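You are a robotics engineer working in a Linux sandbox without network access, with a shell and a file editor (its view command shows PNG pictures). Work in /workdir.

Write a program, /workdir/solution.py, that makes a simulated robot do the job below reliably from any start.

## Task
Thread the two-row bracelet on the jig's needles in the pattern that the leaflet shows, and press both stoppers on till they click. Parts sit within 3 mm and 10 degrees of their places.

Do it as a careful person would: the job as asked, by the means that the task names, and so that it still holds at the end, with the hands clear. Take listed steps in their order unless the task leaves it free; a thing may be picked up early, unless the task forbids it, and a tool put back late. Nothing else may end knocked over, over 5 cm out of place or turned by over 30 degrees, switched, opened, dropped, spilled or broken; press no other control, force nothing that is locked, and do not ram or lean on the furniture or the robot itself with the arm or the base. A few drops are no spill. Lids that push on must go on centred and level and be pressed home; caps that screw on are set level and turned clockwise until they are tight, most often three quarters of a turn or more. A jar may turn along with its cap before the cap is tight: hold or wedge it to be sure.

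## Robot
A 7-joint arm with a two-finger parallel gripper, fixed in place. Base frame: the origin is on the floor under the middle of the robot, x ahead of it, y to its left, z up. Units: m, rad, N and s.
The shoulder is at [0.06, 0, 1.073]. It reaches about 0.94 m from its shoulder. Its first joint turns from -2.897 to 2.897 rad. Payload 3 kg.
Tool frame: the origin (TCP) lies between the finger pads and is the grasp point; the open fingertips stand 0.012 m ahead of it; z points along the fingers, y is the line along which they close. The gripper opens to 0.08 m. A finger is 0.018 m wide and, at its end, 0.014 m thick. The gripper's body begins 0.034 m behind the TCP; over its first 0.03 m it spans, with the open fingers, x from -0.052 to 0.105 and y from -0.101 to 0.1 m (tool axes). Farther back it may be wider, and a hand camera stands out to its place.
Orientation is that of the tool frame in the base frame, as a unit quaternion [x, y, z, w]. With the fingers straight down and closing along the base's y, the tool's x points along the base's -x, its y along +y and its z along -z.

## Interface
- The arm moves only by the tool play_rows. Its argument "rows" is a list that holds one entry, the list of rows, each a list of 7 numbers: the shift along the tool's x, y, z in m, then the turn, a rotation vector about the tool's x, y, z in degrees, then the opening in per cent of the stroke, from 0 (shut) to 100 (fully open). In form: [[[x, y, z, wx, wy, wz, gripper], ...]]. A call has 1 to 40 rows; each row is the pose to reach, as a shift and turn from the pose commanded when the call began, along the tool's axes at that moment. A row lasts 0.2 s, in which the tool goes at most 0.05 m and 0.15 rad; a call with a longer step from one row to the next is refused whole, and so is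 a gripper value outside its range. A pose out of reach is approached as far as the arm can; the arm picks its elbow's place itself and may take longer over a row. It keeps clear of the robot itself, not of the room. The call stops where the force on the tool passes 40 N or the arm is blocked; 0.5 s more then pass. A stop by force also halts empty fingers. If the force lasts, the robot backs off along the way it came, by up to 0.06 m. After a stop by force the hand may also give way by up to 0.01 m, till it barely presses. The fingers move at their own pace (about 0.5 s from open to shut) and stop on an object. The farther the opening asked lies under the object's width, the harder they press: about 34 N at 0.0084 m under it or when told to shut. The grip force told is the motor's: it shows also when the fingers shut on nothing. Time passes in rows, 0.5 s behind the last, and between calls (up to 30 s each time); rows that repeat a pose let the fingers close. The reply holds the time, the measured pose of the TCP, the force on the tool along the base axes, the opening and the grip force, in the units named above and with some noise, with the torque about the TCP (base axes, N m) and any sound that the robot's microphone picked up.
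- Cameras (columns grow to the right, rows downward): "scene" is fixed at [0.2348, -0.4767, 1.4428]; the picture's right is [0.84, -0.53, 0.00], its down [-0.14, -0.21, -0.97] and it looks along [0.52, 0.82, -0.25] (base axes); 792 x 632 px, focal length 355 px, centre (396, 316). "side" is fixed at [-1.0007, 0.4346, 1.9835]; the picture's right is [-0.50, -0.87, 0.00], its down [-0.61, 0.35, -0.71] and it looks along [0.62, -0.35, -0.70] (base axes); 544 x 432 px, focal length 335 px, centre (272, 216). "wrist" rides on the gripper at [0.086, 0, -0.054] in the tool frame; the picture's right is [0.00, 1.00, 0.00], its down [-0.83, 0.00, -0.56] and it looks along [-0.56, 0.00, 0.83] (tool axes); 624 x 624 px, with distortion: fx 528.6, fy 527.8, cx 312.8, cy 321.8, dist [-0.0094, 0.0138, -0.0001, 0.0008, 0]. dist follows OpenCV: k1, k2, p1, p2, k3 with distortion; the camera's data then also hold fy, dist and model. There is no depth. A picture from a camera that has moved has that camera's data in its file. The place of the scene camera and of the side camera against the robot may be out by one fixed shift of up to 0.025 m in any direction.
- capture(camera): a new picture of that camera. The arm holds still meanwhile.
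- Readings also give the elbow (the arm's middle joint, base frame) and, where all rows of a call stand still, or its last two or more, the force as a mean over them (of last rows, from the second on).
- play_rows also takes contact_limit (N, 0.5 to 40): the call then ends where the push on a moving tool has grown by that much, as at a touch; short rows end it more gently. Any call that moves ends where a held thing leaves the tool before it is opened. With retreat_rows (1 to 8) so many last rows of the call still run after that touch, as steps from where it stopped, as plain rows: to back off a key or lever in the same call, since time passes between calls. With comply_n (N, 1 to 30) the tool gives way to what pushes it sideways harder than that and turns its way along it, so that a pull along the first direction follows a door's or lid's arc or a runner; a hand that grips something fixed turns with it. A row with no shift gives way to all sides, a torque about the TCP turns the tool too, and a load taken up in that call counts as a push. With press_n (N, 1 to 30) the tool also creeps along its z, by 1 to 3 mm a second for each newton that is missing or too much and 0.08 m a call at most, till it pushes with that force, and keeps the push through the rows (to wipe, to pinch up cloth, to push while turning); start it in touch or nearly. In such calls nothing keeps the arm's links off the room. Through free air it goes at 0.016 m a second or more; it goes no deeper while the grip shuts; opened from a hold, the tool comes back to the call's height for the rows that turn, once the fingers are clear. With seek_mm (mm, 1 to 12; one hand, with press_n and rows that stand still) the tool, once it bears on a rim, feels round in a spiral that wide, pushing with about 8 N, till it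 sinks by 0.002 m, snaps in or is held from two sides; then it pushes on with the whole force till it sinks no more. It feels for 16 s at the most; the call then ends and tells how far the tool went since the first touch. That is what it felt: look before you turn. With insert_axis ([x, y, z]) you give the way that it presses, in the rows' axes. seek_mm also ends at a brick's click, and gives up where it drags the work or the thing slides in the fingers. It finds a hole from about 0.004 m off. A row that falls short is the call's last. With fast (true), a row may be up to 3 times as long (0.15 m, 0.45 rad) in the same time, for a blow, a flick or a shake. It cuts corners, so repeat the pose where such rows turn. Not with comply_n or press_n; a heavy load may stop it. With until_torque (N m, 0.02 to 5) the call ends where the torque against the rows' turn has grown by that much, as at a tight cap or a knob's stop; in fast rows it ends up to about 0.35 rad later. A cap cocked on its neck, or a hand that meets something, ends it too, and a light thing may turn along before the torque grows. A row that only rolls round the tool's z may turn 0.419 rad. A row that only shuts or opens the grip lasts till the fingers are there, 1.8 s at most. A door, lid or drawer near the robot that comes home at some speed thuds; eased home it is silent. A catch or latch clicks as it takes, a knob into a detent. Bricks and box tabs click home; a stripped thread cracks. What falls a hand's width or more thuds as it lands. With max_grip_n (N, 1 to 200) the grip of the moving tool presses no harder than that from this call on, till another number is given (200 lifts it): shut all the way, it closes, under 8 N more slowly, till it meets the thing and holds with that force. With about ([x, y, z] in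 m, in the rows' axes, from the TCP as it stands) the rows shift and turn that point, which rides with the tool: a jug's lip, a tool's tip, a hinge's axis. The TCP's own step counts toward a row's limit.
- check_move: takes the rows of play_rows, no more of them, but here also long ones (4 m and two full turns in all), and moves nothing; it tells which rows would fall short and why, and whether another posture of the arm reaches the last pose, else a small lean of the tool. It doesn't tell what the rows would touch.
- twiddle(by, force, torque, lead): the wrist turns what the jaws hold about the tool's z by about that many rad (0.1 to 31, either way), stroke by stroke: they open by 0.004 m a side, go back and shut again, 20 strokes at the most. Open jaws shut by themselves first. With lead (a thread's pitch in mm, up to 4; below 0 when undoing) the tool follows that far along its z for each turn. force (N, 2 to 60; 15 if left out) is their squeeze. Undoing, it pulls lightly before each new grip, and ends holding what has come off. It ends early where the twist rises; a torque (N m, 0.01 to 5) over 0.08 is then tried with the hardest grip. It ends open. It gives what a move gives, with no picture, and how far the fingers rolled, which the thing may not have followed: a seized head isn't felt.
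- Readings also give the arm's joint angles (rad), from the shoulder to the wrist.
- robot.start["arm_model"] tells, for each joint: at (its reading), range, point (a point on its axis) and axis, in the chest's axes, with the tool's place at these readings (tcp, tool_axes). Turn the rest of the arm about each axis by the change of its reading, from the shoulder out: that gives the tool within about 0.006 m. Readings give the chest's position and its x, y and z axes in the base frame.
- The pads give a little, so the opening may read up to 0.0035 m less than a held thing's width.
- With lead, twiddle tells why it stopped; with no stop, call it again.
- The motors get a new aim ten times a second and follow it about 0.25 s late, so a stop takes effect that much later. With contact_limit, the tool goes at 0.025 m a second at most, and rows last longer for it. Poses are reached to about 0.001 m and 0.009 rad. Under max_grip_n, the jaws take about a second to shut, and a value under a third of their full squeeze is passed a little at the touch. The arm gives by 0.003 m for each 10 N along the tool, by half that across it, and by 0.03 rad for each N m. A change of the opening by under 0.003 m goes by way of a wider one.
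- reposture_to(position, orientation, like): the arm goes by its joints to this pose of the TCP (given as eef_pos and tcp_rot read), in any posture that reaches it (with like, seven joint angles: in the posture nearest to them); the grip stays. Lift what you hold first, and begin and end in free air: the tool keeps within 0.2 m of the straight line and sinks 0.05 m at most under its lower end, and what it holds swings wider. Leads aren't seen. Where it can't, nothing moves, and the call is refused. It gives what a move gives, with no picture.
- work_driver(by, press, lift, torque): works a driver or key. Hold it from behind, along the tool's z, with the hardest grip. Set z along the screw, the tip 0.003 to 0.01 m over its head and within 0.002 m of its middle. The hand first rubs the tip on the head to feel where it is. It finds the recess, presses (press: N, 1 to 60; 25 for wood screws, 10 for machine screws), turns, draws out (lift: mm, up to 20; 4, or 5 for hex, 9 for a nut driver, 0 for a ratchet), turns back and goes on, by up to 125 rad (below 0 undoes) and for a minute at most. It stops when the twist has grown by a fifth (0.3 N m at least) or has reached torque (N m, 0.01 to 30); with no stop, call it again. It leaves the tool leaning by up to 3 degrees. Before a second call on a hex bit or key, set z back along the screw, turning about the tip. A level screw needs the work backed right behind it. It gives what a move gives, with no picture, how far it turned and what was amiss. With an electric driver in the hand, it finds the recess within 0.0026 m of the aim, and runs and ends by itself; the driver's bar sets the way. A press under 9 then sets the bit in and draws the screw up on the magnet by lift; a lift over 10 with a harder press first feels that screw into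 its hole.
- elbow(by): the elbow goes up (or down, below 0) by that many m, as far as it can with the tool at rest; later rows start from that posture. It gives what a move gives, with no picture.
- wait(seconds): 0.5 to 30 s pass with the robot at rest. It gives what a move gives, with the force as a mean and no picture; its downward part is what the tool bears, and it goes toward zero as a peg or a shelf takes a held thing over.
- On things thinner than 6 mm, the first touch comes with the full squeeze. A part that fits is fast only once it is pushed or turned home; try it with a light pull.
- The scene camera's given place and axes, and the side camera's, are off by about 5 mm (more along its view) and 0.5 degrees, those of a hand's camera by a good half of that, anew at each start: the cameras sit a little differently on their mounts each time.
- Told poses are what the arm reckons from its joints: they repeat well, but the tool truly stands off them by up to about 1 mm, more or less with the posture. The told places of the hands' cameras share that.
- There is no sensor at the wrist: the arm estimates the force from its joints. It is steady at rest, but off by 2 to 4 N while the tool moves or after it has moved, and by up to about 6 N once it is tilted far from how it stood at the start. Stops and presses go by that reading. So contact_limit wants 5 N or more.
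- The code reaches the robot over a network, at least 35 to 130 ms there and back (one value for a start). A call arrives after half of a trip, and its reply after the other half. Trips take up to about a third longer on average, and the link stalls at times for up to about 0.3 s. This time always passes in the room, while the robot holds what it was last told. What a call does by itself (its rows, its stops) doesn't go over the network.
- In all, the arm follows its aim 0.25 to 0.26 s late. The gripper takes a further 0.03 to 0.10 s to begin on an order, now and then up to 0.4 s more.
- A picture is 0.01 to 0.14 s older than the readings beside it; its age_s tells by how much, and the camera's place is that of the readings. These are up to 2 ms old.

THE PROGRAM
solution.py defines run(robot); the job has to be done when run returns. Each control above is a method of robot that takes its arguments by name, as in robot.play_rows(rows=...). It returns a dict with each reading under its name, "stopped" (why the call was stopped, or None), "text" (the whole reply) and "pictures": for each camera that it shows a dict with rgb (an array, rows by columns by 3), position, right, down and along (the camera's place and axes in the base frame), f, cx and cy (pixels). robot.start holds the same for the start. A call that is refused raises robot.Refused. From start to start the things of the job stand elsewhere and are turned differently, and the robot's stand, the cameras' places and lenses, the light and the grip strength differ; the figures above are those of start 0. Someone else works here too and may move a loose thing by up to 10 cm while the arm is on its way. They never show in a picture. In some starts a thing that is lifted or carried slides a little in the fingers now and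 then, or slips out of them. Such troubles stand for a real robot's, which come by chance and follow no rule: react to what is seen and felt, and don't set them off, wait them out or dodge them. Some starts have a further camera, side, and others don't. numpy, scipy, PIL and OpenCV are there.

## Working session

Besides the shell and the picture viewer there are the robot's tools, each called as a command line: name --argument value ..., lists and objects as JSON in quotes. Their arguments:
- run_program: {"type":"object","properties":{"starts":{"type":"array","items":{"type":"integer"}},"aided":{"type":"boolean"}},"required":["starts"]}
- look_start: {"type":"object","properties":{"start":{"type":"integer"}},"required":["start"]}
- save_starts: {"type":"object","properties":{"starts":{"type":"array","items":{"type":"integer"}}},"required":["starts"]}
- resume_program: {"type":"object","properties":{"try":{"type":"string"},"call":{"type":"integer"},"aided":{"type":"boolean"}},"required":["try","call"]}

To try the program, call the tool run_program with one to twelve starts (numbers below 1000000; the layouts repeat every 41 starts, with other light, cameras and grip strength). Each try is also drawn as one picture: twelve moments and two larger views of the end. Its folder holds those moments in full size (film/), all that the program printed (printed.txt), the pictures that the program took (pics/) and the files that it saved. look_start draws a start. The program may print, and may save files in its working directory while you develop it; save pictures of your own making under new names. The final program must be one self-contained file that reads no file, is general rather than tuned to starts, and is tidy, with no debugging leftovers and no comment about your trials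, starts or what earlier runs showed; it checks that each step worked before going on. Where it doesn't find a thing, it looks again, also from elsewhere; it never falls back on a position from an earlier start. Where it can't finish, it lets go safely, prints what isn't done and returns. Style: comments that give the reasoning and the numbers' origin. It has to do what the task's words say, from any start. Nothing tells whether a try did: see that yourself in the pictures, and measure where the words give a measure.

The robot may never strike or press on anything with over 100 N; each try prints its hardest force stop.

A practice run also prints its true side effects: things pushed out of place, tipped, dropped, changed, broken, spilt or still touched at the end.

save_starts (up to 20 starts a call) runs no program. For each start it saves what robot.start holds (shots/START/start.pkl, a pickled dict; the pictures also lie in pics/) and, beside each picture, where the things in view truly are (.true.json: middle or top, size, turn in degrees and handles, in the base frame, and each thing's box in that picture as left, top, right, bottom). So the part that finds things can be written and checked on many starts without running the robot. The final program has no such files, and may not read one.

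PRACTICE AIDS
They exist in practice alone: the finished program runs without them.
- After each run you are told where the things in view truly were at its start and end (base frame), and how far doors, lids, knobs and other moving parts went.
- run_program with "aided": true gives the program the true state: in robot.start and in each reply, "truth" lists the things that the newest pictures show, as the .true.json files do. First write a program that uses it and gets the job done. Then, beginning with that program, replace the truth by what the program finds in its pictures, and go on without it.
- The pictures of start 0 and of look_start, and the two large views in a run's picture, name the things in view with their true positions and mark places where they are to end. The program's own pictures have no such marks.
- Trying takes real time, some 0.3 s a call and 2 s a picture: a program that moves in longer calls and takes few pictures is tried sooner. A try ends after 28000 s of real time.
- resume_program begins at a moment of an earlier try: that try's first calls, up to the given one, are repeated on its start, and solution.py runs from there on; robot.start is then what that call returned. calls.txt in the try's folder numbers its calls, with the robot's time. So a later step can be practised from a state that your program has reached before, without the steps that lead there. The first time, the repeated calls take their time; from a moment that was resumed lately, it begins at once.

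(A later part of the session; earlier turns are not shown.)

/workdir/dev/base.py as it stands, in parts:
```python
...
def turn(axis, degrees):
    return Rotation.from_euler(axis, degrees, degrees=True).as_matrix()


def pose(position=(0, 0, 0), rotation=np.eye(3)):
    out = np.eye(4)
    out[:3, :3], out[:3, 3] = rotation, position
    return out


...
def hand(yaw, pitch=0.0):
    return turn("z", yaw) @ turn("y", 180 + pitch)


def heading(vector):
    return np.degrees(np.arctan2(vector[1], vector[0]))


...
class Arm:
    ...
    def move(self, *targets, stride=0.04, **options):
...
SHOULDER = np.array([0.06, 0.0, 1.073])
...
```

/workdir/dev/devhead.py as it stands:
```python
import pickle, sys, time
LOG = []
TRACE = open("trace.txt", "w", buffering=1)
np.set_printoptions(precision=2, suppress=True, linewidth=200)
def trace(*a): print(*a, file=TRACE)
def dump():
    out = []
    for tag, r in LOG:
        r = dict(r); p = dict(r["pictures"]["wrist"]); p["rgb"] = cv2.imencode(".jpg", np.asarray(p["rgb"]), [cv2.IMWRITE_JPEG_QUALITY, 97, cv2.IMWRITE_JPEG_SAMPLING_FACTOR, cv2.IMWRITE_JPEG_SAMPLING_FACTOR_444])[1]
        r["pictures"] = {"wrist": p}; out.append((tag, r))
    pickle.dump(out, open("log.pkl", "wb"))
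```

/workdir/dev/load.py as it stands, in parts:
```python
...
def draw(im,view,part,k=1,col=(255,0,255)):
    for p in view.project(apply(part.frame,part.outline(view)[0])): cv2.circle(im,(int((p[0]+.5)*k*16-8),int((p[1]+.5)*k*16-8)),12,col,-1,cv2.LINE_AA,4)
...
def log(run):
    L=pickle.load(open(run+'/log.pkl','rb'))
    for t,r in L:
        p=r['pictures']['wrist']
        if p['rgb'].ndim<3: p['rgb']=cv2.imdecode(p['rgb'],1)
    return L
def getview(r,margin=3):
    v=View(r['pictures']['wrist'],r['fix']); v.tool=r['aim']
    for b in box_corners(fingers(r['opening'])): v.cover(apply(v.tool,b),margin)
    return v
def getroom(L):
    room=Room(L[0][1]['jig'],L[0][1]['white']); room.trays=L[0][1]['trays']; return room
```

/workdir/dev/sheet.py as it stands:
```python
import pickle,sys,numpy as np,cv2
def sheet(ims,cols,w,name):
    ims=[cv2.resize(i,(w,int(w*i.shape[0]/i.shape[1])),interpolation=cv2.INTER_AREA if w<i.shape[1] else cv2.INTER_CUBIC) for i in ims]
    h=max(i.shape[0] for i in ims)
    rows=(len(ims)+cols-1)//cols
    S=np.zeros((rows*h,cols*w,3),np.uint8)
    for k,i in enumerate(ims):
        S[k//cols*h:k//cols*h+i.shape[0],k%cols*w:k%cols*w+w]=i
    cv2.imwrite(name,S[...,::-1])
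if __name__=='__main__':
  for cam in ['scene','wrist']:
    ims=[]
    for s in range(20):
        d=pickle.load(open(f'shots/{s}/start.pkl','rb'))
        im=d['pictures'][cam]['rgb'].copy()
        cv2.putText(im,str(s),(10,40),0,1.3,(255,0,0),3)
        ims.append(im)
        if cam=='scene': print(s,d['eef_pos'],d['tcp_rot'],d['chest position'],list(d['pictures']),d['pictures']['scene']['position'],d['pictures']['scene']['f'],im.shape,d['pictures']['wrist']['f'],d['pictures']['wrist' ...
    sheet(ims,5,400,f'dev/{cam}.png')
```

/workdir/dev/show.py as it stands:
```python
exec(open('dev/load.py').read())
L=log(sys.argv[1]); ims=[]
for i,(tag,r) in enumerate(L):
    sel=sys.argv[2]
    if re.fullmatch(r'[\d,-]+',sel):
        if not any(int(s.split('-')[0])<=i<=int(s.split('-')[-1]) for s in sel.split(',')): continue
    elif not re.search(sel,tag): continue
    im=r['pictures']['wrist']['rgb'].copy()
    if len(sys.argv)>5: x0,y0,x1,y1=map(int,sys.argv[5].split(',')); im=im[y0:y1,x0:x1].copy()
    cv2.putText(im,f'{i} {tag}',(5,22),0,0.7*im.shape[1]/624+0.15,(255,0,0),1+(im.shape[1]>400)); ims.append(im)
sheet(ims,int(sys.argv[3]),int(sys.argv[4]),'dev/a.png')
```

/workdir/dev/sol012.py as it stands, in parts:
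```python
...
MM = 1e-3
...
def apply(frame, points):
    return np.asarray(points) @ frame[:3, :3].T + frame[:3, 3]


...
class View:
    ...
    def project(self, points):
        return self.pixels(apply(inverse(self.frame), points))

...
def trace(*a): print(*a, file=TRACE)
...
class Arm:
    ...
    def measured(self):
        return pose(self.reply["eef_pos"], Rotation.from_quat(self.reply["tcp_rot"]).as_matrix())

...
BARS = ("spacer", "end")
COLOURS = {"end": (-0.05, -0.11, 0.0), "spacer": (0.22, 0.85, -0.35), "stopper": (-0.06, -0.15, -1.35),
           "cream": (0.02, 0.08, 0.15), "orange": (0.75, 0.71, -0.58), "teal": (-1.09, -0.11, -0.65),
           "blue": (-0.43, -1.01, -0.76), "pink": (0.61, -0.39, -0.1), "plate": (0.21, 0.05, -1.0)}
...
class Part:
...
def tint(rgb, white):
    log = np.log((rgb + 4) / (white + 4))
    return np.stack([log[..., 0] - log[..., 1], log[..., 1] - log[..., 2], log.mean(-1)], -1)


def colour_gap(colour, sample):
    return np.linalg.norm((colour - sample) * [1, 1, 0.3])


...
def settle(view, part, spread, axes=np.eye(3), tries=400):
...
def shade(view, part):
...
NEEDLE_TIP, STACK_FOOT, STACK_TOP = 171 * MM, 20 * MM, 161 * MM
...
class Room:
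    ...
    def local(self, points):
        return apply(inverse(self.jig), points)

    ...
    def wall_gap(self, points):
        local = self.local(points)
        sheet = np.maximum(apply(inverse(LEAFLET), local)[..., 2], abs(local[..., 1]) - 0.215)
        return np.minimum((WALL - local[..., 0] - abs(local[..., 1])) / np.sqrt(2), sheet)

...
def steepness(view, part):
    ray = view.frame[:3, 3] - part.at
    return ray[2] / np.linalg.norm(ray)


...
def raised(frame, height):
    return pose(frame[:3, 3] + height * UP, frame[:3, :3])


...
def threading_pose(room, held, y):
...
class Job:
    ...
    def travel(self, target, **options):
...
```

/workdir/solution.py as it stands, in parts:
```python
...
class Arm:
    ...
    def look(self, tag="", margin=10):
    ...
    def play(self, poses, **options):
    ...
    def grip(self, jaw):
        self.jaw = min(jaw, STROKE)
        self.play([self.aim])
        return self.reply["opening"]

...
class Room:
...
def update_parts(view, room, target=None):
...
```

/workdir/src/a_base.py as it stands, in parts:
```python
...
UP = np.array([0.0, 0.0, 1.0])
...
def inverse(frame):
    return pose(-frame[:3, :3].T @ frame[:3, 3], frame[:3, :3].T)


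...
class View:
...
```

```bash
cd /workdir && python - <<'E'
import pickle,glob,numpy as np
np.set_printoptions(precision=2,suppress=True,linewidth=180)
for d in ['runs/012_start9','runs/012_start2']:
    L=pickle.load(open(d+'/log.pkl','rb')); print(d)
    for i,(t,r) in enumerate(L):
        J=np.array(r['joint angles'])
        if abs(J[2])>1.2 and ('shut' in t or 'above' in t or 'front' in t or 'sur' in t) or J[1]<-0.8: print(i,t[:14],np.array(r['eef_pos']),J,np.array(r['elbow']))
E
```

```text
runs/012_start9
54 orange_front [ 0.46 -0.15  0.94] [-1.43 -0.49  1.22  2.73  0.75  0.47 -0.06] [0.12 0.13 1.36]
60 spacer_front [ 0.46 -0.16  0.95] [-1.48 -0.52  1.25  2.71  0.78  0.5  -0.09] [0.13 0.14 1.36]
61 orange_look70 [ 0.78 -0.09  0.82] [-2.64 -1.11  2.25  1.37  0.91  1.08 -1.32] [0.36 0.09 1.17]
62 orange_look20 [ 0.78 -0.08  0.77] [-2.67 -1.2   2.3   1.34  0.95  1.02 -1.33] [0.37 0.09 1.14]
63 orange_shut [ 0.78 -0.09  0.75] [-2.67 -1.26  2.27  1.3   1.01  1.05 -1.35] [0.37 0.09 1.12]
64 orange_above [ 0.51 -0.2   0.93] [-2.08 -0.6   1.65  2.35  0.79  0.91 -1.74] [0.22 0.12 1.33]
66 orange_front [ 0.46 -0.16  0.95] [-1.67 -0.98  1.41  2.63  1.24  0.89 -0.38] [0.17 0.25 1.26]
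67 teal_look70 [ 0.74 -0.16  0.82] [-2.58 -1.19  2.04  1.52  1.13  1.16 -0.24] [0.36 0.1  1.16]
68 teal_look20 [ 0.74 -0.16  0.77] [-2.6  -1.26  2.1   1.49  1.19  1.1  -0.25] [0.37 0.1  1.13]
69 teal_shut [ 0.74 -0.16  0.75] [-2.62 -1.3   2.12  1.46  1.19  1.08 -0.26] [0.37 0.1  1.12]
70 teal_above [ 0.5  -0.21  0.93] [-2.09 -0.58  1.64  2.38  0.78  0.89 -1.77] [0.22 0.11 1.33]
72 teal_front [ 0.46 -0.16  0.95] [-1.67 -0.98  1.41  2.63  1.23  0.89 -0.38] [0.17 0.25 1.26]
73 teal_look70 [0.66 0.08 0.83] [-1.96 -1.14  1.93  1.89  1.24  1.12  0.24] [0.24 0.25 1.18]
74 teal_look20 [0.66 0.08 0.78] [-1.99 -1.22  2.    1.86  1.32  1.07  0.22] [0.26 0.25 1.15]
75 teal_shut [0.66 0.08 0.76] [-2.01 -1.24  2.04  1.85  1.34  1.05  0.2 ] [0.26 0.25 1.14]
76 teal_above [ 0.51 -0.2   0.93] [-2.1  -0.59  1.67  2.34  0.78  0.91 -1.74] [0.22 0.12 1.33]
78 teal_front [ 0.47 -0.17  0.96] [-1.69 -0.96  1.4   2.62  1.22  0.88 -0.38] [0.17 0.24 1.27]
81 orange_shut [ 0.51 -0.07  0.75] [-2.17 -0.83  2.2   2.38  1.33  0.66 -1.82] [0.27 0.18 1.25]
82 orange_above [ 0.5  -0.21  0.93] [-2.1  -0.53  1.64  2.38  0.73  0.86 -1.75] [0.21 0.1  1.34]
84 orange_front [ 0.47 -0.17  0.96] [-1.69 -0.94  1.41  2.61  1.19  0.87 -0.36] [0.17 0.23 1.27]
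106 spacer_above [ 0.51 -0.2   0.94] [-1.82  0.09  1.34  2.46  0.33  0.61 -1.53] [ 0.13 -0.07  1.39]
108 spacer_front [ 0.48 -0.18  0.97] [-1.7  -0.76  1.37  2.57  1.01  0.75 -0.27] [0.17 0.19 1.31]
118 teal_above [ 0.5  -0.21  0.93] [-1.8   0.07  1.31  2.46  0.11  0.63 -1.36] [ 0.13 -0.06  1.39]
120 teal_front [ 0.49 -0.19  0.98] [-1.68 -0.66  1.35  2.57  0.9   0.68 -0.22] [0.16 0.17 1.33]
123 end_shut [ 0.42 -0.17  0.75] [-2.4  -0.71  2.23  2.54  1.39  0.55 -0.37] [0.28 0.12 1.28]
124 end_above [ 0.51 -0.21  0.93] [-1.74  0.18  1.29  2.4  -0.26  0.7  -1.03] [ 0.13 -0.09  1.38]
125 end_above [ 0.51 -0.21  0.93] [-1.74  0.16  1.29  2.41 -0.25  0.7  -1.03] [ 0.13 -0.09  1.38]
127 end_front [ 0.49 -0.19  0.98] [-1.66 -0.56  1.31  2.55  0.76  0.64 -0.14] [0.15 0.14 1.35]
128 stopper_look70 [ 0.35 -0.45  0.83] [-2.85 -1.19  1.81  2.17  1.38  1.16 -1.36] [0.37 0.01 1.17]
129 stopper_look20 [ 0.35 -0.45  0.78] [-2.86 -1.4   1.84  2.13  1.57  1.26 -1.39] [0.38 0.01 1.1 ]
130 stopper_shut [ 0.35 -0.45  0.76] [-2.86 -1.46  1.86  2.12  1.62  1.26 -1.48] [0.39 0.01 1.09]
131 stopper_above [ 0.51 -0.2   0.93] [-2.09 -1.31  1.49  2.29  1.32  1.46 -2.01] [0.28 0.22 1.16]
132 stopper_in [ 0.51 -0.2   0.92] [-2.1  -1.3   1.53  2.29  1.34  1.42 -2.03] [0.28 0.22 1.16]
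133 stopper_front [ 0.5  -0.2   0.99] [-1.92 -1.42  1.36  2.46  1.43  1.35 -0.48] [0.24 0.26 1.14]
134 stopper_look70 [ 0.27 -0.52  0.83] [-2.86 -1.63  1.75  2.16  1.54  1.08 -2.71] [0.38 0.01 1.04]
135 stopper_look20 [ 0.27 -0.52  0.78] [-2.86 -1.72  1.81  2.13  1.66  1.06 -2.7 ] [0.38 0.01 1.01]
136 stopper_look70 [ 0.27 -0.52  0.83] [-2.85 -1.64  1.74  2.16  1.54  1.08 -2.7 ] [0.38 0.01 1.04]
137 stopper_look20 [ 0.27 -0.52  0.78] [-2.85 -1.72  1.81  2.13  1.66  1.06 -2.69] [0.38 0.01 1.01]
138 stopper_look70 [ 0.27 -0.52  0.83] [-2.86 -1.62  1.75  2.16  1.53  1.06 -2.71] [0.39 0.01 1.04]
139 stopper_look20 [ 0.27 -0.52  0.78] [-2.86 -1.72  1.81  2.12  1.65  1.06 -2.69] [0.38 0.01 1.01]
runs/012_start2
48 cream_front [0.3  0.4  0.94] [-0.23 -0.3   1.35  2.62  0.55  0.39 -0.13] [0.   0.1  1.38]
54 orange_front [0.3  0.4  0.94] [-0.28 -0.37  1.41  2.6   0.7   0.44 -0.23] [-0.02  0.11  1.37]
57 spacer_shut [0.3  0.37 0.75] [-1.29 -0.6   2.47  2.44  1.07  0.41 -0.64] [0.05 0.24 1.3 ]
60 spacer_front [0.31 0.41 0.95] [-1.13  0.15  2.11  2.6  -0.46  0.4   0.59] [0.13 0.02 1.39]
62 orange_look20 [-0.04  0.64  0.77] [-0.84 -0.89  2.51  1.75  0.73  0.76 -1.06] [-0.1   0.25  1.22]
63 orange_shut [-0.04  0.64  0.76] [-0.85 -0.93  2.53  1.74  0.75  0.73 -1.07] [-0.1   0.25  1.21]
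64 orange_above [0.35 0.46 0.93] [-1.09 -0.37  2.08  2.21  0.45  0.79 -1.66] [0.05 0.17 1.35]
66 orange_front [0.31 0.41 0.95] [-0.35 -0.47  1.46  2.54  0.79  0.53 -0.3 ] [-0.04  0.12  1.36]
69 teal_shut [0.26 0.45 0.75] [-1.22 -0.66  2.51  2.3   0.95  0.46 -2.03] [0.02 0.25 1.28]
70 teal_above [0.36 0.45 0.93] [-1.06 -0.39  2.02  2.21  0.49  0.81 -1.72] [0.05 0.17 1.35]
72 teal_front [0.31 0.41 0.95] [-0.38 -0.55  1.49  2.53  0.92  0.58 -0.38] [-0.06  0.13  1.35]
73 teal_look70 [0.08 0.71 0.83] [-1.02 -0.99  2.38  1.48  0.77  0.99 -1.2 ] [-0.05  0.28  1.2 ]
74 teal_look20 [0.08 0.71 0.78] [-1.05 -1.07  2.42  1.45  0.81  0.93 -1.22] [-0.05  0.29  1.17]
75 teal_shut [0.08 0.71 0.76] [-1.06 -1.11  2.44  1.43  0.82  0.91 -1.22] [-0.05  0.3   1.16]
76 teal_above [0.35 0.46 0.93] [-1.02 -0.42  2.    2.2   0.53  0.83 -1.72] [0.04 0.18 1.35]
78 teal_front [0.32 0.42 0.96] [-0.41 -0.58  1.5   2.5   0.94  0.62 -0.4 ] [-0.06  0.14  1.34]
80 orange_look20 [0.02 0.57 0.77] [-0.69 -0.81  2.36  2.05  0.94  0.69 -1.33] [-0.11  0.22  1.25]
81 orange_shut [0.02 0.57 0.76] [-0.72 -0.85  2.39  2.03  0.98  0.67 -1.34] [-0.11  0.23  1.24]
82 orange_above [0.36 0.45 0.93] [-1.02 -0.44  1.97  2.2   0.56  0.84 -1.77] [0.04 0.18 1.34]
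84 orange_front [0.32 0.42 0.96] [-0.42 -0.66  1.5   2.49  1.01  0.68 -0.44] [-0.08  0.15  1.33]
85 spacer_look70 [0.66 0.38 0.82] [-1.98 -1.02  2.34  1.47  0.81  1.   -2.1 ] [0.23 0.25 1.19]
86 spacer_look20 [0.66 0.38 0.77] [-2.   -1.11  2.38  1.44  0.85  0.95 -2.1 ] [0.24 0.26 1.16]
87 spacer_shut [0.66 0.38 0.75] [-2.03 -1.14  2.4   1.41  0.87  0.93 -2.11] [0.25 0.26 1.15]
88 spacer_above [0.36 0.46 0.93] [-1.05 -0.4   2.02  2.2   0.49  0.82 -1.71] [0.05 0.17 1.35]
90 spacer_front [0.33 0.42 0.96] [-0.42 -0.55  1.5   2.48  0.88  0.61 -0.36] [-0.05  0.14  1.35]
93 orange_shut [0.22 0.41 0.76] [-1.12 -0.57  2.51  2.46  1.03  0.39 -1.98] [0.01 0.23 1.3 ]
102 cream_front [0.33 0.43 0.97] [-0.31 -0.26  1.37  2.51  0.41  0.46 -0.05] [0.02 0.1  1.38]
118 teal_above [0.36 0.45 0.93] [-0.45  0.83  1.41  2.22 -0.74  0.87 -0.96] [ 0.31 -0.03  1.28]
120 teal_front [0.34 0.44 0.98] [-0.81  0.18  1.79  2.46 -0.48  0.5   0.58] [0.14 0.03 1.39]
124 end_above [0.36 0.45 0.94] [-0.33  0.74  1.39  2.17 -0.89  1.02 -0.79] [0.3  0.01 1.3 ]
126 end_front [0.34 0.44 0.98] [-0.7   0.25  1.69  2.42 -0.57  0.56  0.64] [0.17 0.02 1.38]
130 stopper_above [0.35 0.46 0.93] [-0.28  0.77  1.39  2.15 -0.91  1.05 -0.74] [0.3  0.01 1.29]
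131 stopper_above [0.35 0.46 0.93] [-0.27  0.76  1.38  2.15 -0.91  1.05 -0.74] [0.3  0.02 1.29]
132 stopper_above [0.35 0.46 0.93] [-0.28  0.76  1.38  2.16 -0.91  1.04 -0.75] [0.3  0.01 1.29]
134 stopper_front [0.35 0.45 0.99] [-0.66  0.28  1.66  2.39 -0.61  0.6   0.67] [0.17 0.02 1.38]
138 stopper_above [0.36 0.45 0.93] [-0.33  0.74  1.39  2.17 -0.89  1.03 -0.79] [0.3  0.01 1.3 ]
139 stopper_above [0.36 0.45 0.93] [-0.33  0.73  1.39  2.18 -0.9   1.01 -0.78] [0.3 0.  1.3]
141 stopper_front [0.35 0.45 0.99] [-0.67  0.24  1.67  2.4  -0.55  0.57  0.61] [0.16 0.02 1.38]
```

```bash
cd /workdir && python - <<'E'
import pickle
L=pickle.load(open('runs/012_start9/log.pkl','rb')); print(L[133][1]['clock'], L[0][1]['jig'])
caps=[l for l in open('runs/012_start9/calls.txt') if 'capture' in l]; print(caps[133])
E
cat dev/base.py - > solution.py <<'E'

def run(robot):
    arm = Arm(robot)
    def show(r): print({k: v for k, v in r.items() if k in ("clock", "stopped", "eef_pos", "joint angles", "elbow") or k not in robot.start})
    az = heading(arm.aim[:3, 3] - SHOULDER)
    rest = pose(SHOULDER * [1, 1, 0] + turn("z", az) @ [0.475, 0, 1.07], hand(az, 20))
    arm.move(rest); show(arm.reply)
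    def repo():
        try:
            r = robot.reposture_to(position=list(rest[:3, 3]), orientation=list(Rotation.from_matrix(rest[:3, :3]).as_quat()), like=[np.radians(az), 0, 0, 2.0, 0, 1.5, 0]); show(r); return True
        except robot.Refused as e: print("refused", e)
    for k in range(3):
        r = robot.elbow(by=0.2); show(r)
    repo()
    r = robot.elbow(by=0.2); show(r)
E
python -m py_compile solution.py
```

```text
536.5 [[ 0.70307976  0.711111    0.          0.50587699]
 [-0.711111    0.70307976  0.         -0.20602007]
 [ 0.          0.          1.          0.73995889]
 [ 0.          0.          0.          1.        ]]
376 536.6 s capture
```

resume_program --try "012_start9" --call 376

```text
start 9: the program ran to its end; ended at 547 s after 6 calls; force stops 0; side effects: none; picture: runs/014_start9/film.png
truly, at the start (base frame, m): end bar middle [0.26, -0.403, 0.749], turned 17.0 degrees; teal barrel bead middle [0.857, -0.022, 0.747], turned -153.0 degrees; cream barrel bead middle [0.523, 0.037, 0.747], turned -90.0 degrees; spacer bar middle [0.237, -0.262, 0.744], turned 134.0 degrees; cream barrel bead middle [0.3, -0.187, 0.747], turned 128.0 degrees; orange barrel bead middle [0.77, 0.055, 0.751], turned -165.0 degrees; spacer bar middle [0.36, -0.576, 0.744], turned 55.0 degrees; orange barrel bead middle [0.781, -0.085, 0.747], turned -67.0 degrees; teal barrel bead middle [0.827, 0.073, 0.747], turned 101.0 degrees; teal barrel bead middle [0.664, 0.083, 0.751], turned 70.0 degrees; orange barrel bead middle [0.507, -0.073, 0.747], turned -162.0 degrees; spacer bar middle [0.428, -0.485, 0.744], turned -119.0 degrees; orange barrel bead middle [0.569, -0.164, 0.747], turned 14.0 degrees; cream barrel bead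 middle [0.361, -0.124, 0.747], turned 132.0 degrees; spacer bar middle [0.404, -0.105, 0.744], turned 92.0 degrees; cream barrel bead middle [0.731, 0.085, 0.751], turned -45.0 degrees
truly, at the end (base frame, m): end bar middle [0.506, -0.206, 0.765], turned 46.0 degrees; teal barrel bead middle [0.499, -0.213, 0.884], turned -124.0 degrees; cream barrel bead middle [0.513, -0.198, 0.8], turned -90.0 degrees; spacer bar middle [0.507, -0.206, 0.812], turned -136.0 degrees; cream barrel bead middle [0.513, -0.198, 0.884], turned 127.0 degrees; orange barrel bead middle [0.498, -0.213, 0.8], turned -168.0 degrees; spacer bar middle [0.506, -0.206, 0.872], turned -135.0 degrees; orange barrel bead middle [0.513, -0.199, 0.823], turned -68.0 degrees; teal barrel bead middle [0.512, -0.199, 0.777], turned 112.0 degrees; teal barrel bead middle [0.513, -0.198, 0.838], turned 160.0 degrees; orange barrel bead middle [0.499, -0.213, 0.838], turned -161.0 degrees; spacer bar middle [0.506, -0.205, 0.849], turned -136.0 degrees; orange barrel bead middle [0.513, -0.199, 0.861], turned 13.0 degrees; cream barrel bead middle [0.499, -0.213, 0.861], turned 132.0 degrees; spacer bar middle [0.505, -0.206, 0.789], turned 45.0 degrees; cream barrel bead middle [0.499, -0.213, 0.777], turned -45.0 degrees
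{'stopped': None, 'clock': 538.4, 'eef_pos': [0.4935, -0.196, 1.0699], 'joint angles': [-2.244, -1.119, 1.325, 1.944, 0.829, 1.881, -0.738], 'elbow': [0.2941, 0.165, 1.2289], "joints allow a turn about the tool's z of": [2.967, -4.538]}
{'stopped': None, 'clock': 540.4, 'eef_pos': [0.4933, -0.1961, 1.0698], 'joint angles': [-2.053, -0.171, 1.569, 2.018, 0.141, 1.484, -0.126], 'elbow': [0.158, 0.0088, 1.3841], 'out of reach, approached as far as the arm can': 'row 1'}
{'stopped': None, 'clock': 541.3, 'eef_pos': [0.4934, -0.1959, 1.0698], 'joint angles': [-2.053, -0.171, 1.569, 2.018, 0.143, 1.484, -0.127], 'elbow': [0.158, 0.0088, 1.3841], 'out of reach, approached as far as the arm can': 'row 1'}
{'stopped': None, 'clock': 542.2, 'eef_pos': [0.4934, -0.1959, 1.0698], 'joint angles': [-2.053, -0.171, 1.569, 2.018, 0.143, 1.484, -0.127], 'elbow': [0.158, 0.0088, 1.3841], 'out of reach, approached as far as the arm can': 'row 1'}
{'stopped': None, 'clock': 545.7, 'eef_pos': [0.4932, -0.195, 1.0702], 'joint angles': [-0.848, -0.003, 0.424, 2.028, 0.002, 1.464, -0.003], 'elbow': [0.135, -0.0331, 1.3891]}
{'stopped': None, 'clock': 546.6, 'eef_pos': [0.4931, -0.195, 1.0703], 'joint angles': [-0.848, -0.003, 0.424, 2.028, 0.003, 1.463, -0.003], 'elbow': [0.1342, -0.0331, 1.389], 'out of reach, approached as far as the arm can': 'row 1'}
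```

```bash
cd /workdir && cat > dev/t.py <<'E'
exec(open('dev/load.py').read())
ims=[]
for run,i,kind,at in [('012_start15',67,'teal',(157,258.3,7.43)),('012_start15',68,'teal',(156.84,258.57,7.43)),('012_start15',42,'cream',(-99.4,31.4,7.43)),('012_start7',20,'end',(161.6,-255.15,5))]:
    L=log('runs/'+run); room=getroom(L); v=getview(L[i][1]); 
    best=None
    for yaw in range(0,180,10) if kind=='end' else [0]:
        p=Part(kind,room.jig@pose(np.array(at)*MM,turn('z',yaw)))
        settle(v,p,[1.5*MM,1.5*MM,0,0,0,0.08*(kind in BARS)],tries=200)
        if best is None or p.support>best.support: best=p
    p=best; t=tint(shade(v,p),room.white)
    print(run,i,L[i][0],p.support,p.bore,t,colour_gap(t,COLOURS[kind]))
    ims.append(v.rgb.astype(np.uint8)); draw(ims[-1],v,p)
sheet(ims,4,400,'dev/a.png')
E
python dev/t.py; grep -n "" runs/012_start7/trace.txt | tail -32 | cut -c1-150
```

```text
012_start15 67 teal_look70 0.8314645541142989 0.9100436452024739 [-0.89 -0.09 -0.79] 0.20773898910410604
012_start15 68 teal_look20 0.784375750647914 0.8075473465926732 [-0.62 -0.01 -1.27] 0.5163145912299675
012_start15 42 cream_look20 0.021356450904072788 0.02237041179768323 [ 0.01 -0.01  0.01] 0.10207877941943667
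012_start7 20 end_look20 0.37617504621605063 0.06716513990230498 [ 0.1   0.13 -0.3 ] 0.29918989123105755
534:  look 137 sur0.38
535:  play 20 [ 226.6 -664.2 1043.7] [-0.5 -0.2  1.4] [-2.6, -3.1, -0.4] 0.0796 513.9  None
536:  look 138 sur-0.31
537:  play 7 [ 361.2 -530.1 1043.7] [0.4 0.1 0.2] [-0.4, -3.7, 0.3] 0.0796 515.9  None
538:  look 139 sur-0.12
539:  play 7 [ 495.9 -396.1 1043.7] [ 0.2 -0.4 -0.5] [-1.0, -3.4, 1.1] 0.0796 518.1  None
540:  look 140 sur0.07
541:  play 7 [ 630.6 -262.  1043.7] [-1.3  0.3  0.4] [0.1, -2.4, 0.5] 0.0796 520.1  None
542:  look 141 sur0.26
543:  play 8 [ 705.4  -67.9 1039.2] [-0.2 -0.2 -0.3] [0.4, -1.7, 0.9] 0.0796 522.5  None
544:  look 142 sur0.45
545:  play 25 [  33.9 -669.  1044.4] [-0.9 -0.4 -2.2] [-1.0, -1.9, 0.3] 0.0796 532.1  None
546:  play 3 [  33.9 -669.  1044.4] [-1.5  0.2 -2.1] [-1.2, -2.7, 0.2] 0.0796 533.3  None
547:  look 143 sur-0.45
548:  play 7 [ 198.5 -565.1 1043.7] [ 0.8 -0.9  0.7] [0.4, -1.2, 0.1] 0.0796 536.0  None
549:  look 144 sur-0.26
550:  play 7 [ 333.2 -431.1 1043.7] [ 0.1 -0.2 -0.5] [-0.3, -3.9, -1.4] 0.0796 538.1  None
551:  look 145 sur-0.07
552:  play 7 [ 467.8 -297.  1043.7] [ 0.3  0.3 -0.6] [0.3, -2.9, 0.0] 0.0796 540.1  None
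553:  look 146 sur0.12
554:  play 7 [ 602.5 -163.  1043.7] [ 1.1 -0.2 -0.2] [0.2, -3.2, -0.4] 0.0796 542.1  None
555:  look 147 sur0.31
556:  play 20 [ 115.2 -651.5 1044.4] [-1.2  0.4  0.3] [2.1, -1.4, 1.5] 0.0796 550.8  None
557:  look 148 sur-0.38
558:  play 7 [ 279.9 -547.6 1043.7] [-0.1  0.2  0.1] [0.7, -3.4, -1.1] 0.0796 552.9  None
559:  look 149 sur-0.19
560:  play 7 [ 414.5 -413.6 1043.7] [ 1.1 -0.3 -0.5] [0.2, -0.7, 1.0] 0.0796 555.1  None
561:  look 150 sur0.00
562:  play 7 [ 549.2 -279.5 1043.7] [-0.  -1.  -0.1] [0.6, -2.8, -0.8] 0.0796 557.9  None
563:  look 151 sur0.19
564:  play 7 [ 653.8 -115.3 1044.4] [-0.9  0.3  1.4] [-0.2, 0.5, 0.2] 0.0796 560.6  None
565:  look 152 sur0.38
```

View /workdir/dev/a.png

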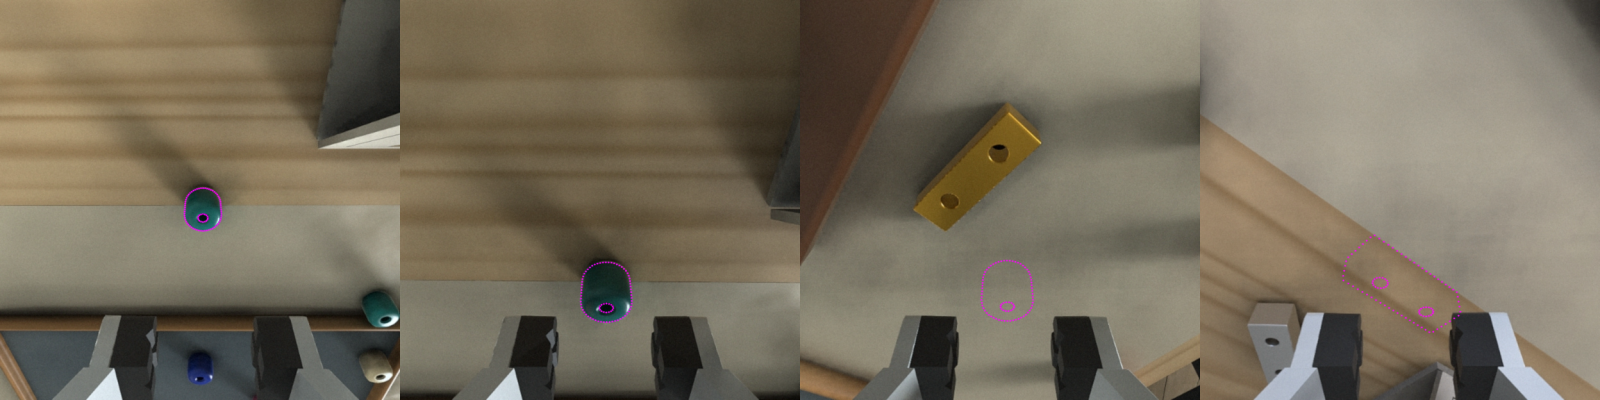

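```bash
cd /workdir && grep -n "new end\|lost end\|FETCH end" runs/012_start7/trace.txt; cat > dev/t.py <<'E'
exec(open('dev/load.py').read())
L=log('runs/012_start7'); room=getroom(L)
print(room.local([0.371,-0.75,0.745]), room.wall_gap(np.array([0.371,-0.75,0.745])))
ims=[]
for i in (20,138,143,148):
    v=getview(L[i][1]); im=v.rgb.astype(np.uint8); p=v.project([0.371,-0.75,0.745]); cv2.circle(im,tuple(p.astype(int)),40,(255,0,0),1); ims.append(im)
    print(steepness(v,Part('end',pose([0.371,-0.75,0.745]))))
sheet(ims,4,400,'dev/a.png')
E
python dev/t.py
```

```text
40:new end [   8.97 -327.3     9.  ] 0.93 0.92
41:new end [ 163.26 -255.75    5.  ] 0.73 0.91
63:FETCH end [ 162.53 -255.43    5.  ] yaw=-48 pitch=0 skew=0 w=14 aside=0.0 lift=0 slack=6.0 gap=955.2 body=28 reach=39 cost=0.2
71:lost end [ 161.6  -255.15    5.  ]
73:FETCH end [   8.97 -327.3     9.  ] yaw=-85 pitch=0 skew=0 w=14 aside=0.0 lift=0 slack=6.0 gap=28.1 body=40 reach=139 cost=0.4
513:new end [ 220.28 -267.93    5.  ] 0.74 0.93
[ 0.22 -0.27  0.01] 0.05362490795195726
0.5252644086159145
0.8592559298546626
0.675368014124186
0.7396031359478505
```

View /workdir/dev/a.png

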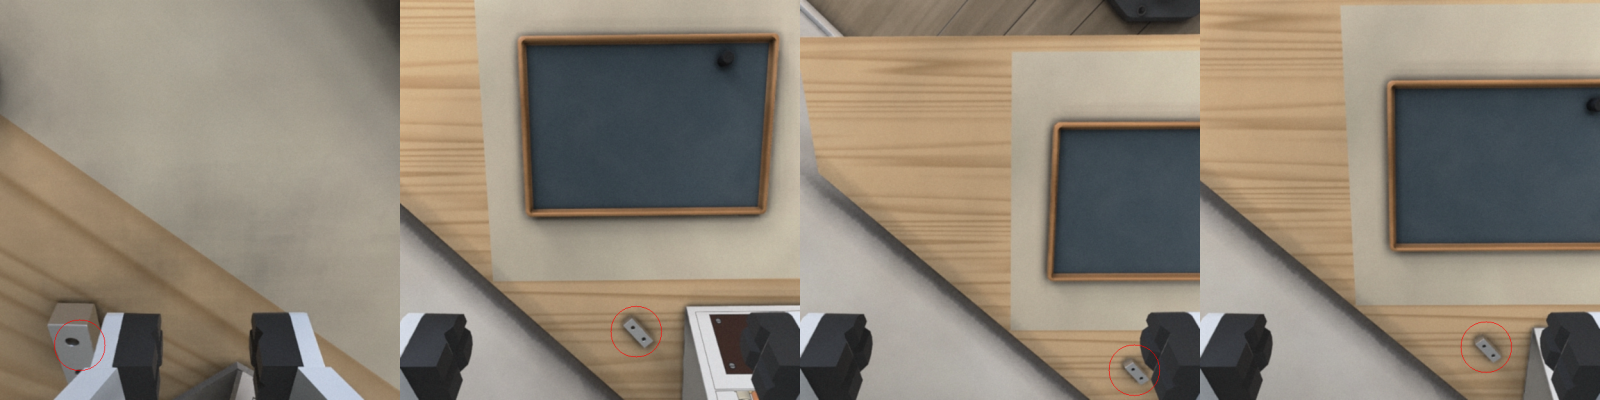

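```bash
cd /workdir && cat > dev/restore.py <<'E'


def restore(robot, run, index):
    L = pickle.load(open(f"/workdir/runs/{run}/log.pkl", "rb"))
    job = Job(robot)
    head, r = L[0][1], L[index][1]
    job.room = Room(head["jig"], head["white"]); job.room.trays = head["trays"]
    LOG.append(("head", {**r, **{k: head[k] for k in ("jig", "white", "trays")}, "pictures": {"wrist": {**r["pictures"]["wrist"], "rgb": cv2.imdecode(r["pictures"]["wrist"]["rgb"], 1)}}}))
    job.arm.fix = r["fix"]
    job.arm.mount = inverse(r["aim"]) @ View({**r["pictures"]["wrist"], "rgb": np.zeros((8, 8, 3))}).told
    job.arm.mounts = [job.arm.mount] * 20
    job.arm.jaw = robot.start["opening"]
    return job


def true_near(point):
    things = LOG[-1][1].get("truth") or []
    things = things["things"] if isinstance(things, dict) else things
    return min(things, key=lambda t: np.linalg.norm(np.array(t["centre"]) - point)) if things else None
E
cat > dev/call.py <<'E'
import sys
caps=[l for l in open(f'runs/{sys.argv[1]}/calls.txt') if 'capture' in l]
for i in sys.argv[2:]: print(i,caps[int(i)].strip())
E
python dev/call.py 012_start13 128
cat > dev/mkx.sh <<'E'
cd /workdir; cat src/a_base.py dev/devhead.py src/[b-z]_*.py dev/restore.py - > solution.py; python -m py_compile solution.py
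E
sh dev/mkx.sh <<'E'

def run(robot):
    job = restore(robot, "012_start13", 128); arm, room = job.arm, job.room
    part = Part("stopper", room.jig @ pose(np.array([66.4, -326.3, 11]) * MM)); room.parts = [part]
    rot = arm.aim[:3, :3].copy()
    try:
        for force, lift in ((200, 0), (200, 0), (12, 0), (12, 0), (200, 3), (200, 5), (25, 0)):
            arm.jaw = 0.026
            arm.move(pose(part.at + UP * 27 * MM, rot))
            update_parts(arm.look("l20", 3), room, part); t = true_near(part.at)
            print("before", part.at * 1e3, t["centre"], t.get("tilt"))
            arm.move(pose(part.at + UP * (6.8 + lift) * MM, rot), stride=6 * MM)
            arm.jaw = 0; arm.play([arm.aim], max_grip_n=force); arm.play([arm.aim] * 2)
            view = arm.look("stopper_shut", 0); t = true_near(part.at)
            p = Part("stopper", part.frame.copy()); settle(view, p, [2 * MM, 0, 0, 0, 0, 0], view.tool[:3, :3]); LOG[-1][1]["held"] = inverse(view.tool) @ p.frame
            print("  force", force, "lift", lift, "opening", arm.reply["opening"], arm.reply["grasp_force"], "x fit", (p.at - part.at) @ view.tool[:3, :3] * 1e3, "true", t["centre"], arm.reply["ft_force"])
            arm.grip(0.026)
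        print(t)
    finally:
        dump()
E
```

```text
128 357 521.8 s capture
```

resume_program --try "012_start13" --call 357 --aided true

```text
start 13: the program ran to its end; ended at 567 s after 49 calls; force stops 1, the hardest at 40 N; side effects: none; picture: runs/015_start13/film.png
truly, at the start (base frame, m): end bar middle [0.6, 0.234, 0.749], turned 73.0 degrees; spacer bar middle [0.358, 0.242, 0.744], turned 168.0 degrees; cream barrel bead middle [0.31, 0.277, 0.747], turned -161.0 degrees; orange barrel bead middle [0.333, 0.364, 0.747], turned -103.0 degrees; spacer bar middle [0.264, 0.339, 0.744], turned 16.0 degrees; orange barrel bead middle [0.237, 0.405, 0.747], turned -14.0 degrees; orange barrel bead middle [0.299, 0.509, 0.747], turned 44.0 degrees; spacer bar middle [0.393, 0.184, 0.744], turned -57.0 degrees; orange barrel bead middle [0.26, 0.506, 0.747], turned 125.0 degrees; spacer bar middle [0.629, 0.096, 0.744], turned -138.0 degrees; cream barrel bead middle [0.268, 0.599, 0.751], turned -55.0 degrees; teal barrel bead middle [0.264, 0.454, 0.747], turned -80.0 degrees; end bar middle [0.601, 0.374, 0.745], turned 135.0 degrees; bead stopper middle [0.632, 0.271, 0.751], turned 32.0 degrees; bead stopper middle [0.507, 0.171, 0.751], turned -59.0 degrees; two-hole bar tray middle [0.525, 0.262, 0.745], turned -37.0 degrees
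truly, at the end (base frame, m): end bar middle [0.356, 0.456, 0.765], turned 136.0 degrees; spacer bar middle [0.355, 0.456, 0.872], turned 135.0 degrees; spacer bar middle [0.356, 0.456, 0.811], turned -45.0 degrees; spacer bar middle [0.355, 0.456, 0.789], turned -45.0 degrees; spacer bar middle [0.356, 0.456, 0.849], turned -42.0 degrees; end bar middle [0.355, 0.455, 0.896], turned 135.0 degrees; bead stopper middle [0.637, 0.268, 0.751], turned 34.0 degrees; bead stopper middle [0.507, 0.171, 0.751], turned -59.0 degrees; two-hole bar tray middle [0.525, 0.261, 0.745], turned -37.0 degrees; leaflet middle [0.558, 0.658, 0.873], turned -45.0 degrees
before [631.84 270.44 751.59] [0.632, 0.271, 0.751] 0
  force 200 lift 0 opening 0.0127 20.1 x fit [-0.84  0.    0.  ] true [0.632, 0.271, 0.751] [-0.1, 0.0, -1.0]
before [632.3  271.07 751.59] [0.632, 0.271, 0.751] 0
  force 200 lift 0 opening 0.0127 20.0 x fit [-2.71  0.   -0.  ] true [0.633, 0.271, 0.753] [-0.7, -0.9, -1.0]
before [633.21 270.23 751.59] [0.633, 0.271, 0.751] 0
  force 12 lift 0 opening 0.013 11.0 x fit [-0.3  0.  -0. ] true [0.633, 0.27, 0.751] [0.1, -0.1, 0.0]
before [634.07 270.08 751.59] [0.633, 0.27, 0.751] 0
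  force 12 lift 0 opening 0.013 11.3 x fit [ 0.78 -0.   -0.  ] true [0.634, 0.27, 0.751] [-0.7, -0.4, -0.8]
before [634.36 269.41 751.59] [0.634, 0.27, 0.751] 0
  force 200 lift 3 opening 0.0127 20.1 x fit [-3.22  0.   -0.  ] true [0.635, 0.269, 0.753] [-0.1, 0.5, -1.3]
before [635.   268.19 751.59] [0.635, 0.269, 0.751] 0
  force 200 lift 5 opening 0.0125 19.7 x fit [-2.52 -0.   -0.  ] true [0.635, 0.269, 0.752] [-0.1, -1.0, 0.2]
before [635.2  268.37 751.59] [0.635, 0.269, 0.751] 0
  force 25 lift 0 opening 0.013 20.3 x fit [-2.93 -0.   -0.  ] true [0.636, 0.268, 0.753] [-1.4, 0.2, 0.5]
{'name': 'bead stopper', 'centre': [0.636, 0.268, 0.753], 'size': [0.014, 0.014, 0.014], 'yaw': 35.0, 'tilt': 1, 'foot_top_z': [0.745, 0.76]}
```

```bash
cd /workdir && python - <<'E'
import pickle,glob
for d in sorted(glob.glob('runs/01[12]_*')):
    L=pickle.load(open(d+'/log.pkl','rb')); T=open(d+'/trace.txt').read()
    print(d,max(r['grasp_force'] for t,r in L),T.count('\nCLICK'),T.count('NOCLICK'))
E
sh dev/mkx.sh <<'E'

def run(robot):
    job = restore(robot, "012_start13", 128); arm, room = job.arm, job.room
    room.stack = STACK_TOP
    part = Part("stopper", room.jig @ pose(np.array([66.4, -326.3, 11]) * MM)); room.parts = [part]
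    rot = arm.aim[:3, :3].copy()
    try:
        for k in range(4):
            arm.jaw = 0.026
            arm.move(pose(part.at + UP * 27 * MM, rot))
            update_parts(arm.look("l20", 3), room, part); t = true_near(part.at)
            arm.move(pose(part.at + UP * 6.8 * MM, rot), stride=6 * MM)
            t0 = arm.reply["clock"]
            arm.jaw = 0; arm.play([arm.aim], max_grip_n=10); o = arm.reply["opening"]; arm.play([arm.aim], max_grip_n=200)
            view = arm.look("stopper_shut", 0); t = true_near(part.at)
            p = Part("stopper", part.frame.copy()); settle(view, p, [2 * MM, 0, 0, 0, 0, 0], view.tool[:3, :3]); LOG[-1][1]["held"] = inverse(view.tool) @ p.frame
            print("opening", o, arm.reply["opening"], arm.reply["grasp_force"], "x fit", (p.at - part.at) @ view.tool[:3, :3] * 1e3, "true", t["centre"], arm.reply["clock"] - t0)
            if k < 3: arm.grip(0.026)
        held = Part("stopper", inverse(view.tool) @ p.frame); held.at[1] = -0.55 * MM
        level = threading_pose(room, held, 0.01)
        job.travel(raised(level, 8 * MM)); arm.look("above")
        arm.move(raised(level, 3 * MM))
        print(arm.move(raised(level, -7.5 * MM), stride=4 * MM, contact_limit=8), (level[2, 3] - arm.aim[2, 3]) * 1e3)
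        for d in np.arange(9, 19):
            arm.play([raised(level, -d * MM)]); print(d, round((level[2, 3] - arm.measured()[2, 3]) * 1e3, 1), arm.reply["ft_force"], arm.reply.get("heard"))
            if "snap" in str(arm.reply.get("heard")) or arm.reply["ft_force"][2] > 28: break
        arm.look("in"); print(true_near(arm.aim[:3, 3]))
        arm.grip(0.026); arm.move(raised(arm.aim, 0.05)); arm.look("after"); print(true_near(arm.aim[:3, 3]))
        # second stopper: topple it
        part = Part("stopper", room.jig @ pose(np.array([-92.8, -309.8, 11]) * MM)); room.parts = [part]
        yaw = job.yaw + 0
        g = pose(part.at - 6.8 * MM * hand(yaw, 38)[:, 2] + UP * 2 * MM, hand(yaw, 38))
        job.travel(raised(g, 0.03)); arm.move(g, stride=6 * MM, contact_limit=8); arm.grip(0)
        spot = apply(room.jig, [0, -0.14, 0.009])
        g = pose(spot - 6.8 * MM * hand(yaw, -22)[:, 2] + UP * 2 * MM, hand(yaw, -22))
        job.travel(raised(g, 0.02)); arm.move(g, stride=6 * MM, contact_limit=8); arm.grip(0.03); arm.move(raised(arm.aim, 0.05))
        arm.look("lying"); t = true_near(spot); print(t); spot = np.array(t["centre"])
        for y in (0, 60, 120, 180):
            for h in (0.08, 0.027):
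                arm.move(pose(spot + UP * h, hand(job.yaw + y - 60))); arm.look(f"lying{y}")
        print(true_near(spot))
    finally:
        dump()
E
```

```text
runs/011_start11 33.5 0 0
runs/011_start2 30.8 0 0
runs/011_start4 29.6 0 0
runs/011_start9 41.6 0 0
runs/012_start11 33.7 1 0
runs/012_start13 20.6 0 0
runs/012_start15 44.5 0 0
runs/012_start2 30.7 2 0
runs/012_start7 37.8 0 0
runs/012_start9 41.7 1 0
```

resume_program --try "012_start13" --call 357 --aided true

```text
start 13: the program ran to its end; ended at 595 s after 65 calls; force stops 0; side effects: none; picture: runs/016_start13/film.png
truly, at the start (base frame, m): end bar middle [0.6, 0.234, 0.749], turned 73.0 degrees; spacer bar middle [0.358, 0.242, 0.744], turned 168.0 degrees; cream barrel bead middle [0.31, 0.277, 0.747], turned -161.0 degrees; orange barrel bead middle [0.333, 0.364, 0.747], turned -103.0 degrees; spacer bar middle [0.264, 0.339, 0.744], turned 16.0 degrees; orange barrel bead middle [0.237, 0.405, 0.747], turned -14.0 degrees; orange barrel bead middle [0.299, 0.509, 0.747], turned 44.0 degrees; spacer bar middle [0.393, 0.184, 0.744], turned -57.0 degrees; orange barrel bead middle [0.26, 0.506, 0.747], turned 125.0 degrees; spacer bar middle [0.629, 0.096, 0.744], turned -138.0 degrees; cream barrel bead middle [0.268, 0.599, 0.751], turned -55.0 degrees; teal barrel bead middle [0.264, 0.454, 0.747], turned -80.0 degrees; end bar middle [0.601, 0.374, 0.745], turned 135.0 degrees; bead stopper middle [0.632, 0.271, 0.751], turned 32.0 degrees; bead stopper middle [0.507, 0.171, 0.751], turned -59.0 degrees; two-hole bar tray middle [0.525, 0.262, 0.745], turned -37.0 degrees
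truly, at the end (base frame, m): end bar middle [0.356, 0.456, 0.765], turned 136.0 degrees; spacer bar middle [0.356, 0.456, 0.811], turned -45.0 degrees; spacer bar middle [0.355, 0.456, 0.789], turned -45.0 degrees; spacer bar middle [0.356, 0.456, 0.849], turned -42.0 degrees; bead stopper middle [0.453, 0.355, 0.751], turned -42.0 degrees; two-hole bar tray middle [0.524, 0.262, 0.745], turned -37.0 degrees; leaflet middle [0.558, 0.658, 0.873], turned -45.0 degrees; barrel bead tray middle [0.158, 0.625, 0.745], turned -45.0 degrees
opening 0.013 0.0127 20.6 x fit [-0.25 -0.   -0.  ] true [0.632, 0.271, 0.751] 2.7999999999999545
opening 0.013 0.0127 20.1 x fit [-3.01 -0.   -0.  ] true [0.632, 0.271, 0.753] 2.7000000000000455
opening 0.0132 0.013 19.6 x fit [-2.33  0.    0.  ] true [0.633, 0.271, 0.752] 2.5
opening 0.013 0.0127 19.4 x fit [-1.13  0.    0.  ] true [0.633, 0.27, 0.752] 2.7999999999999545
True 7.499999999999951
9 8.1 [-1.0, -0.1, 2.7] None
10 8.2 [-0.7, -1.0, 5.0] None
11 8.3 [-1.0, -1.9, 7.0] None
12 8.1 [-1.9, -3.0, 9.7] None
13 9.0 [-2.7, -1.0, 9.8] snap
{'name': 'bead stopper', 'centre': [0.349, 0.463, 0.909], 'size': [0.014, 0.014, 0.014], 'yaw': 114.0, 'tilt': 0, 'foot_top_z': [0.902, 0.916]}
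{'name': 'bead stopper', 'centre': [0.349, 0.463, 0.909], 'size': [0.014, 0.014, 0.014], 'yaw': 114.0, 'tilt': 0, 'foot_top_z': [0.902, 0.916]}
{'name': 'bead stopper', 'centre': [0.453, 0.355, 0.751], 'size': [0.014, 0.014, 0.014], 'yaw': -42.0, 'tilt': 87, 'foot_top_z': [0.741, 0.76]}
{'name': 'bead stopper', 'centre': [0.453, 0.355, 0.751], 'size': [0.014, 0.014, 0.014], 'yaw': -42.0, 'tilt': 87, 'foot_top_z': [0.741, 0.76]}
```

```bash
cd /workdir && python dev/show.py runs/016_start13 'lying\d' 4 300 212,230,412,520
```

```text
(no output)
```

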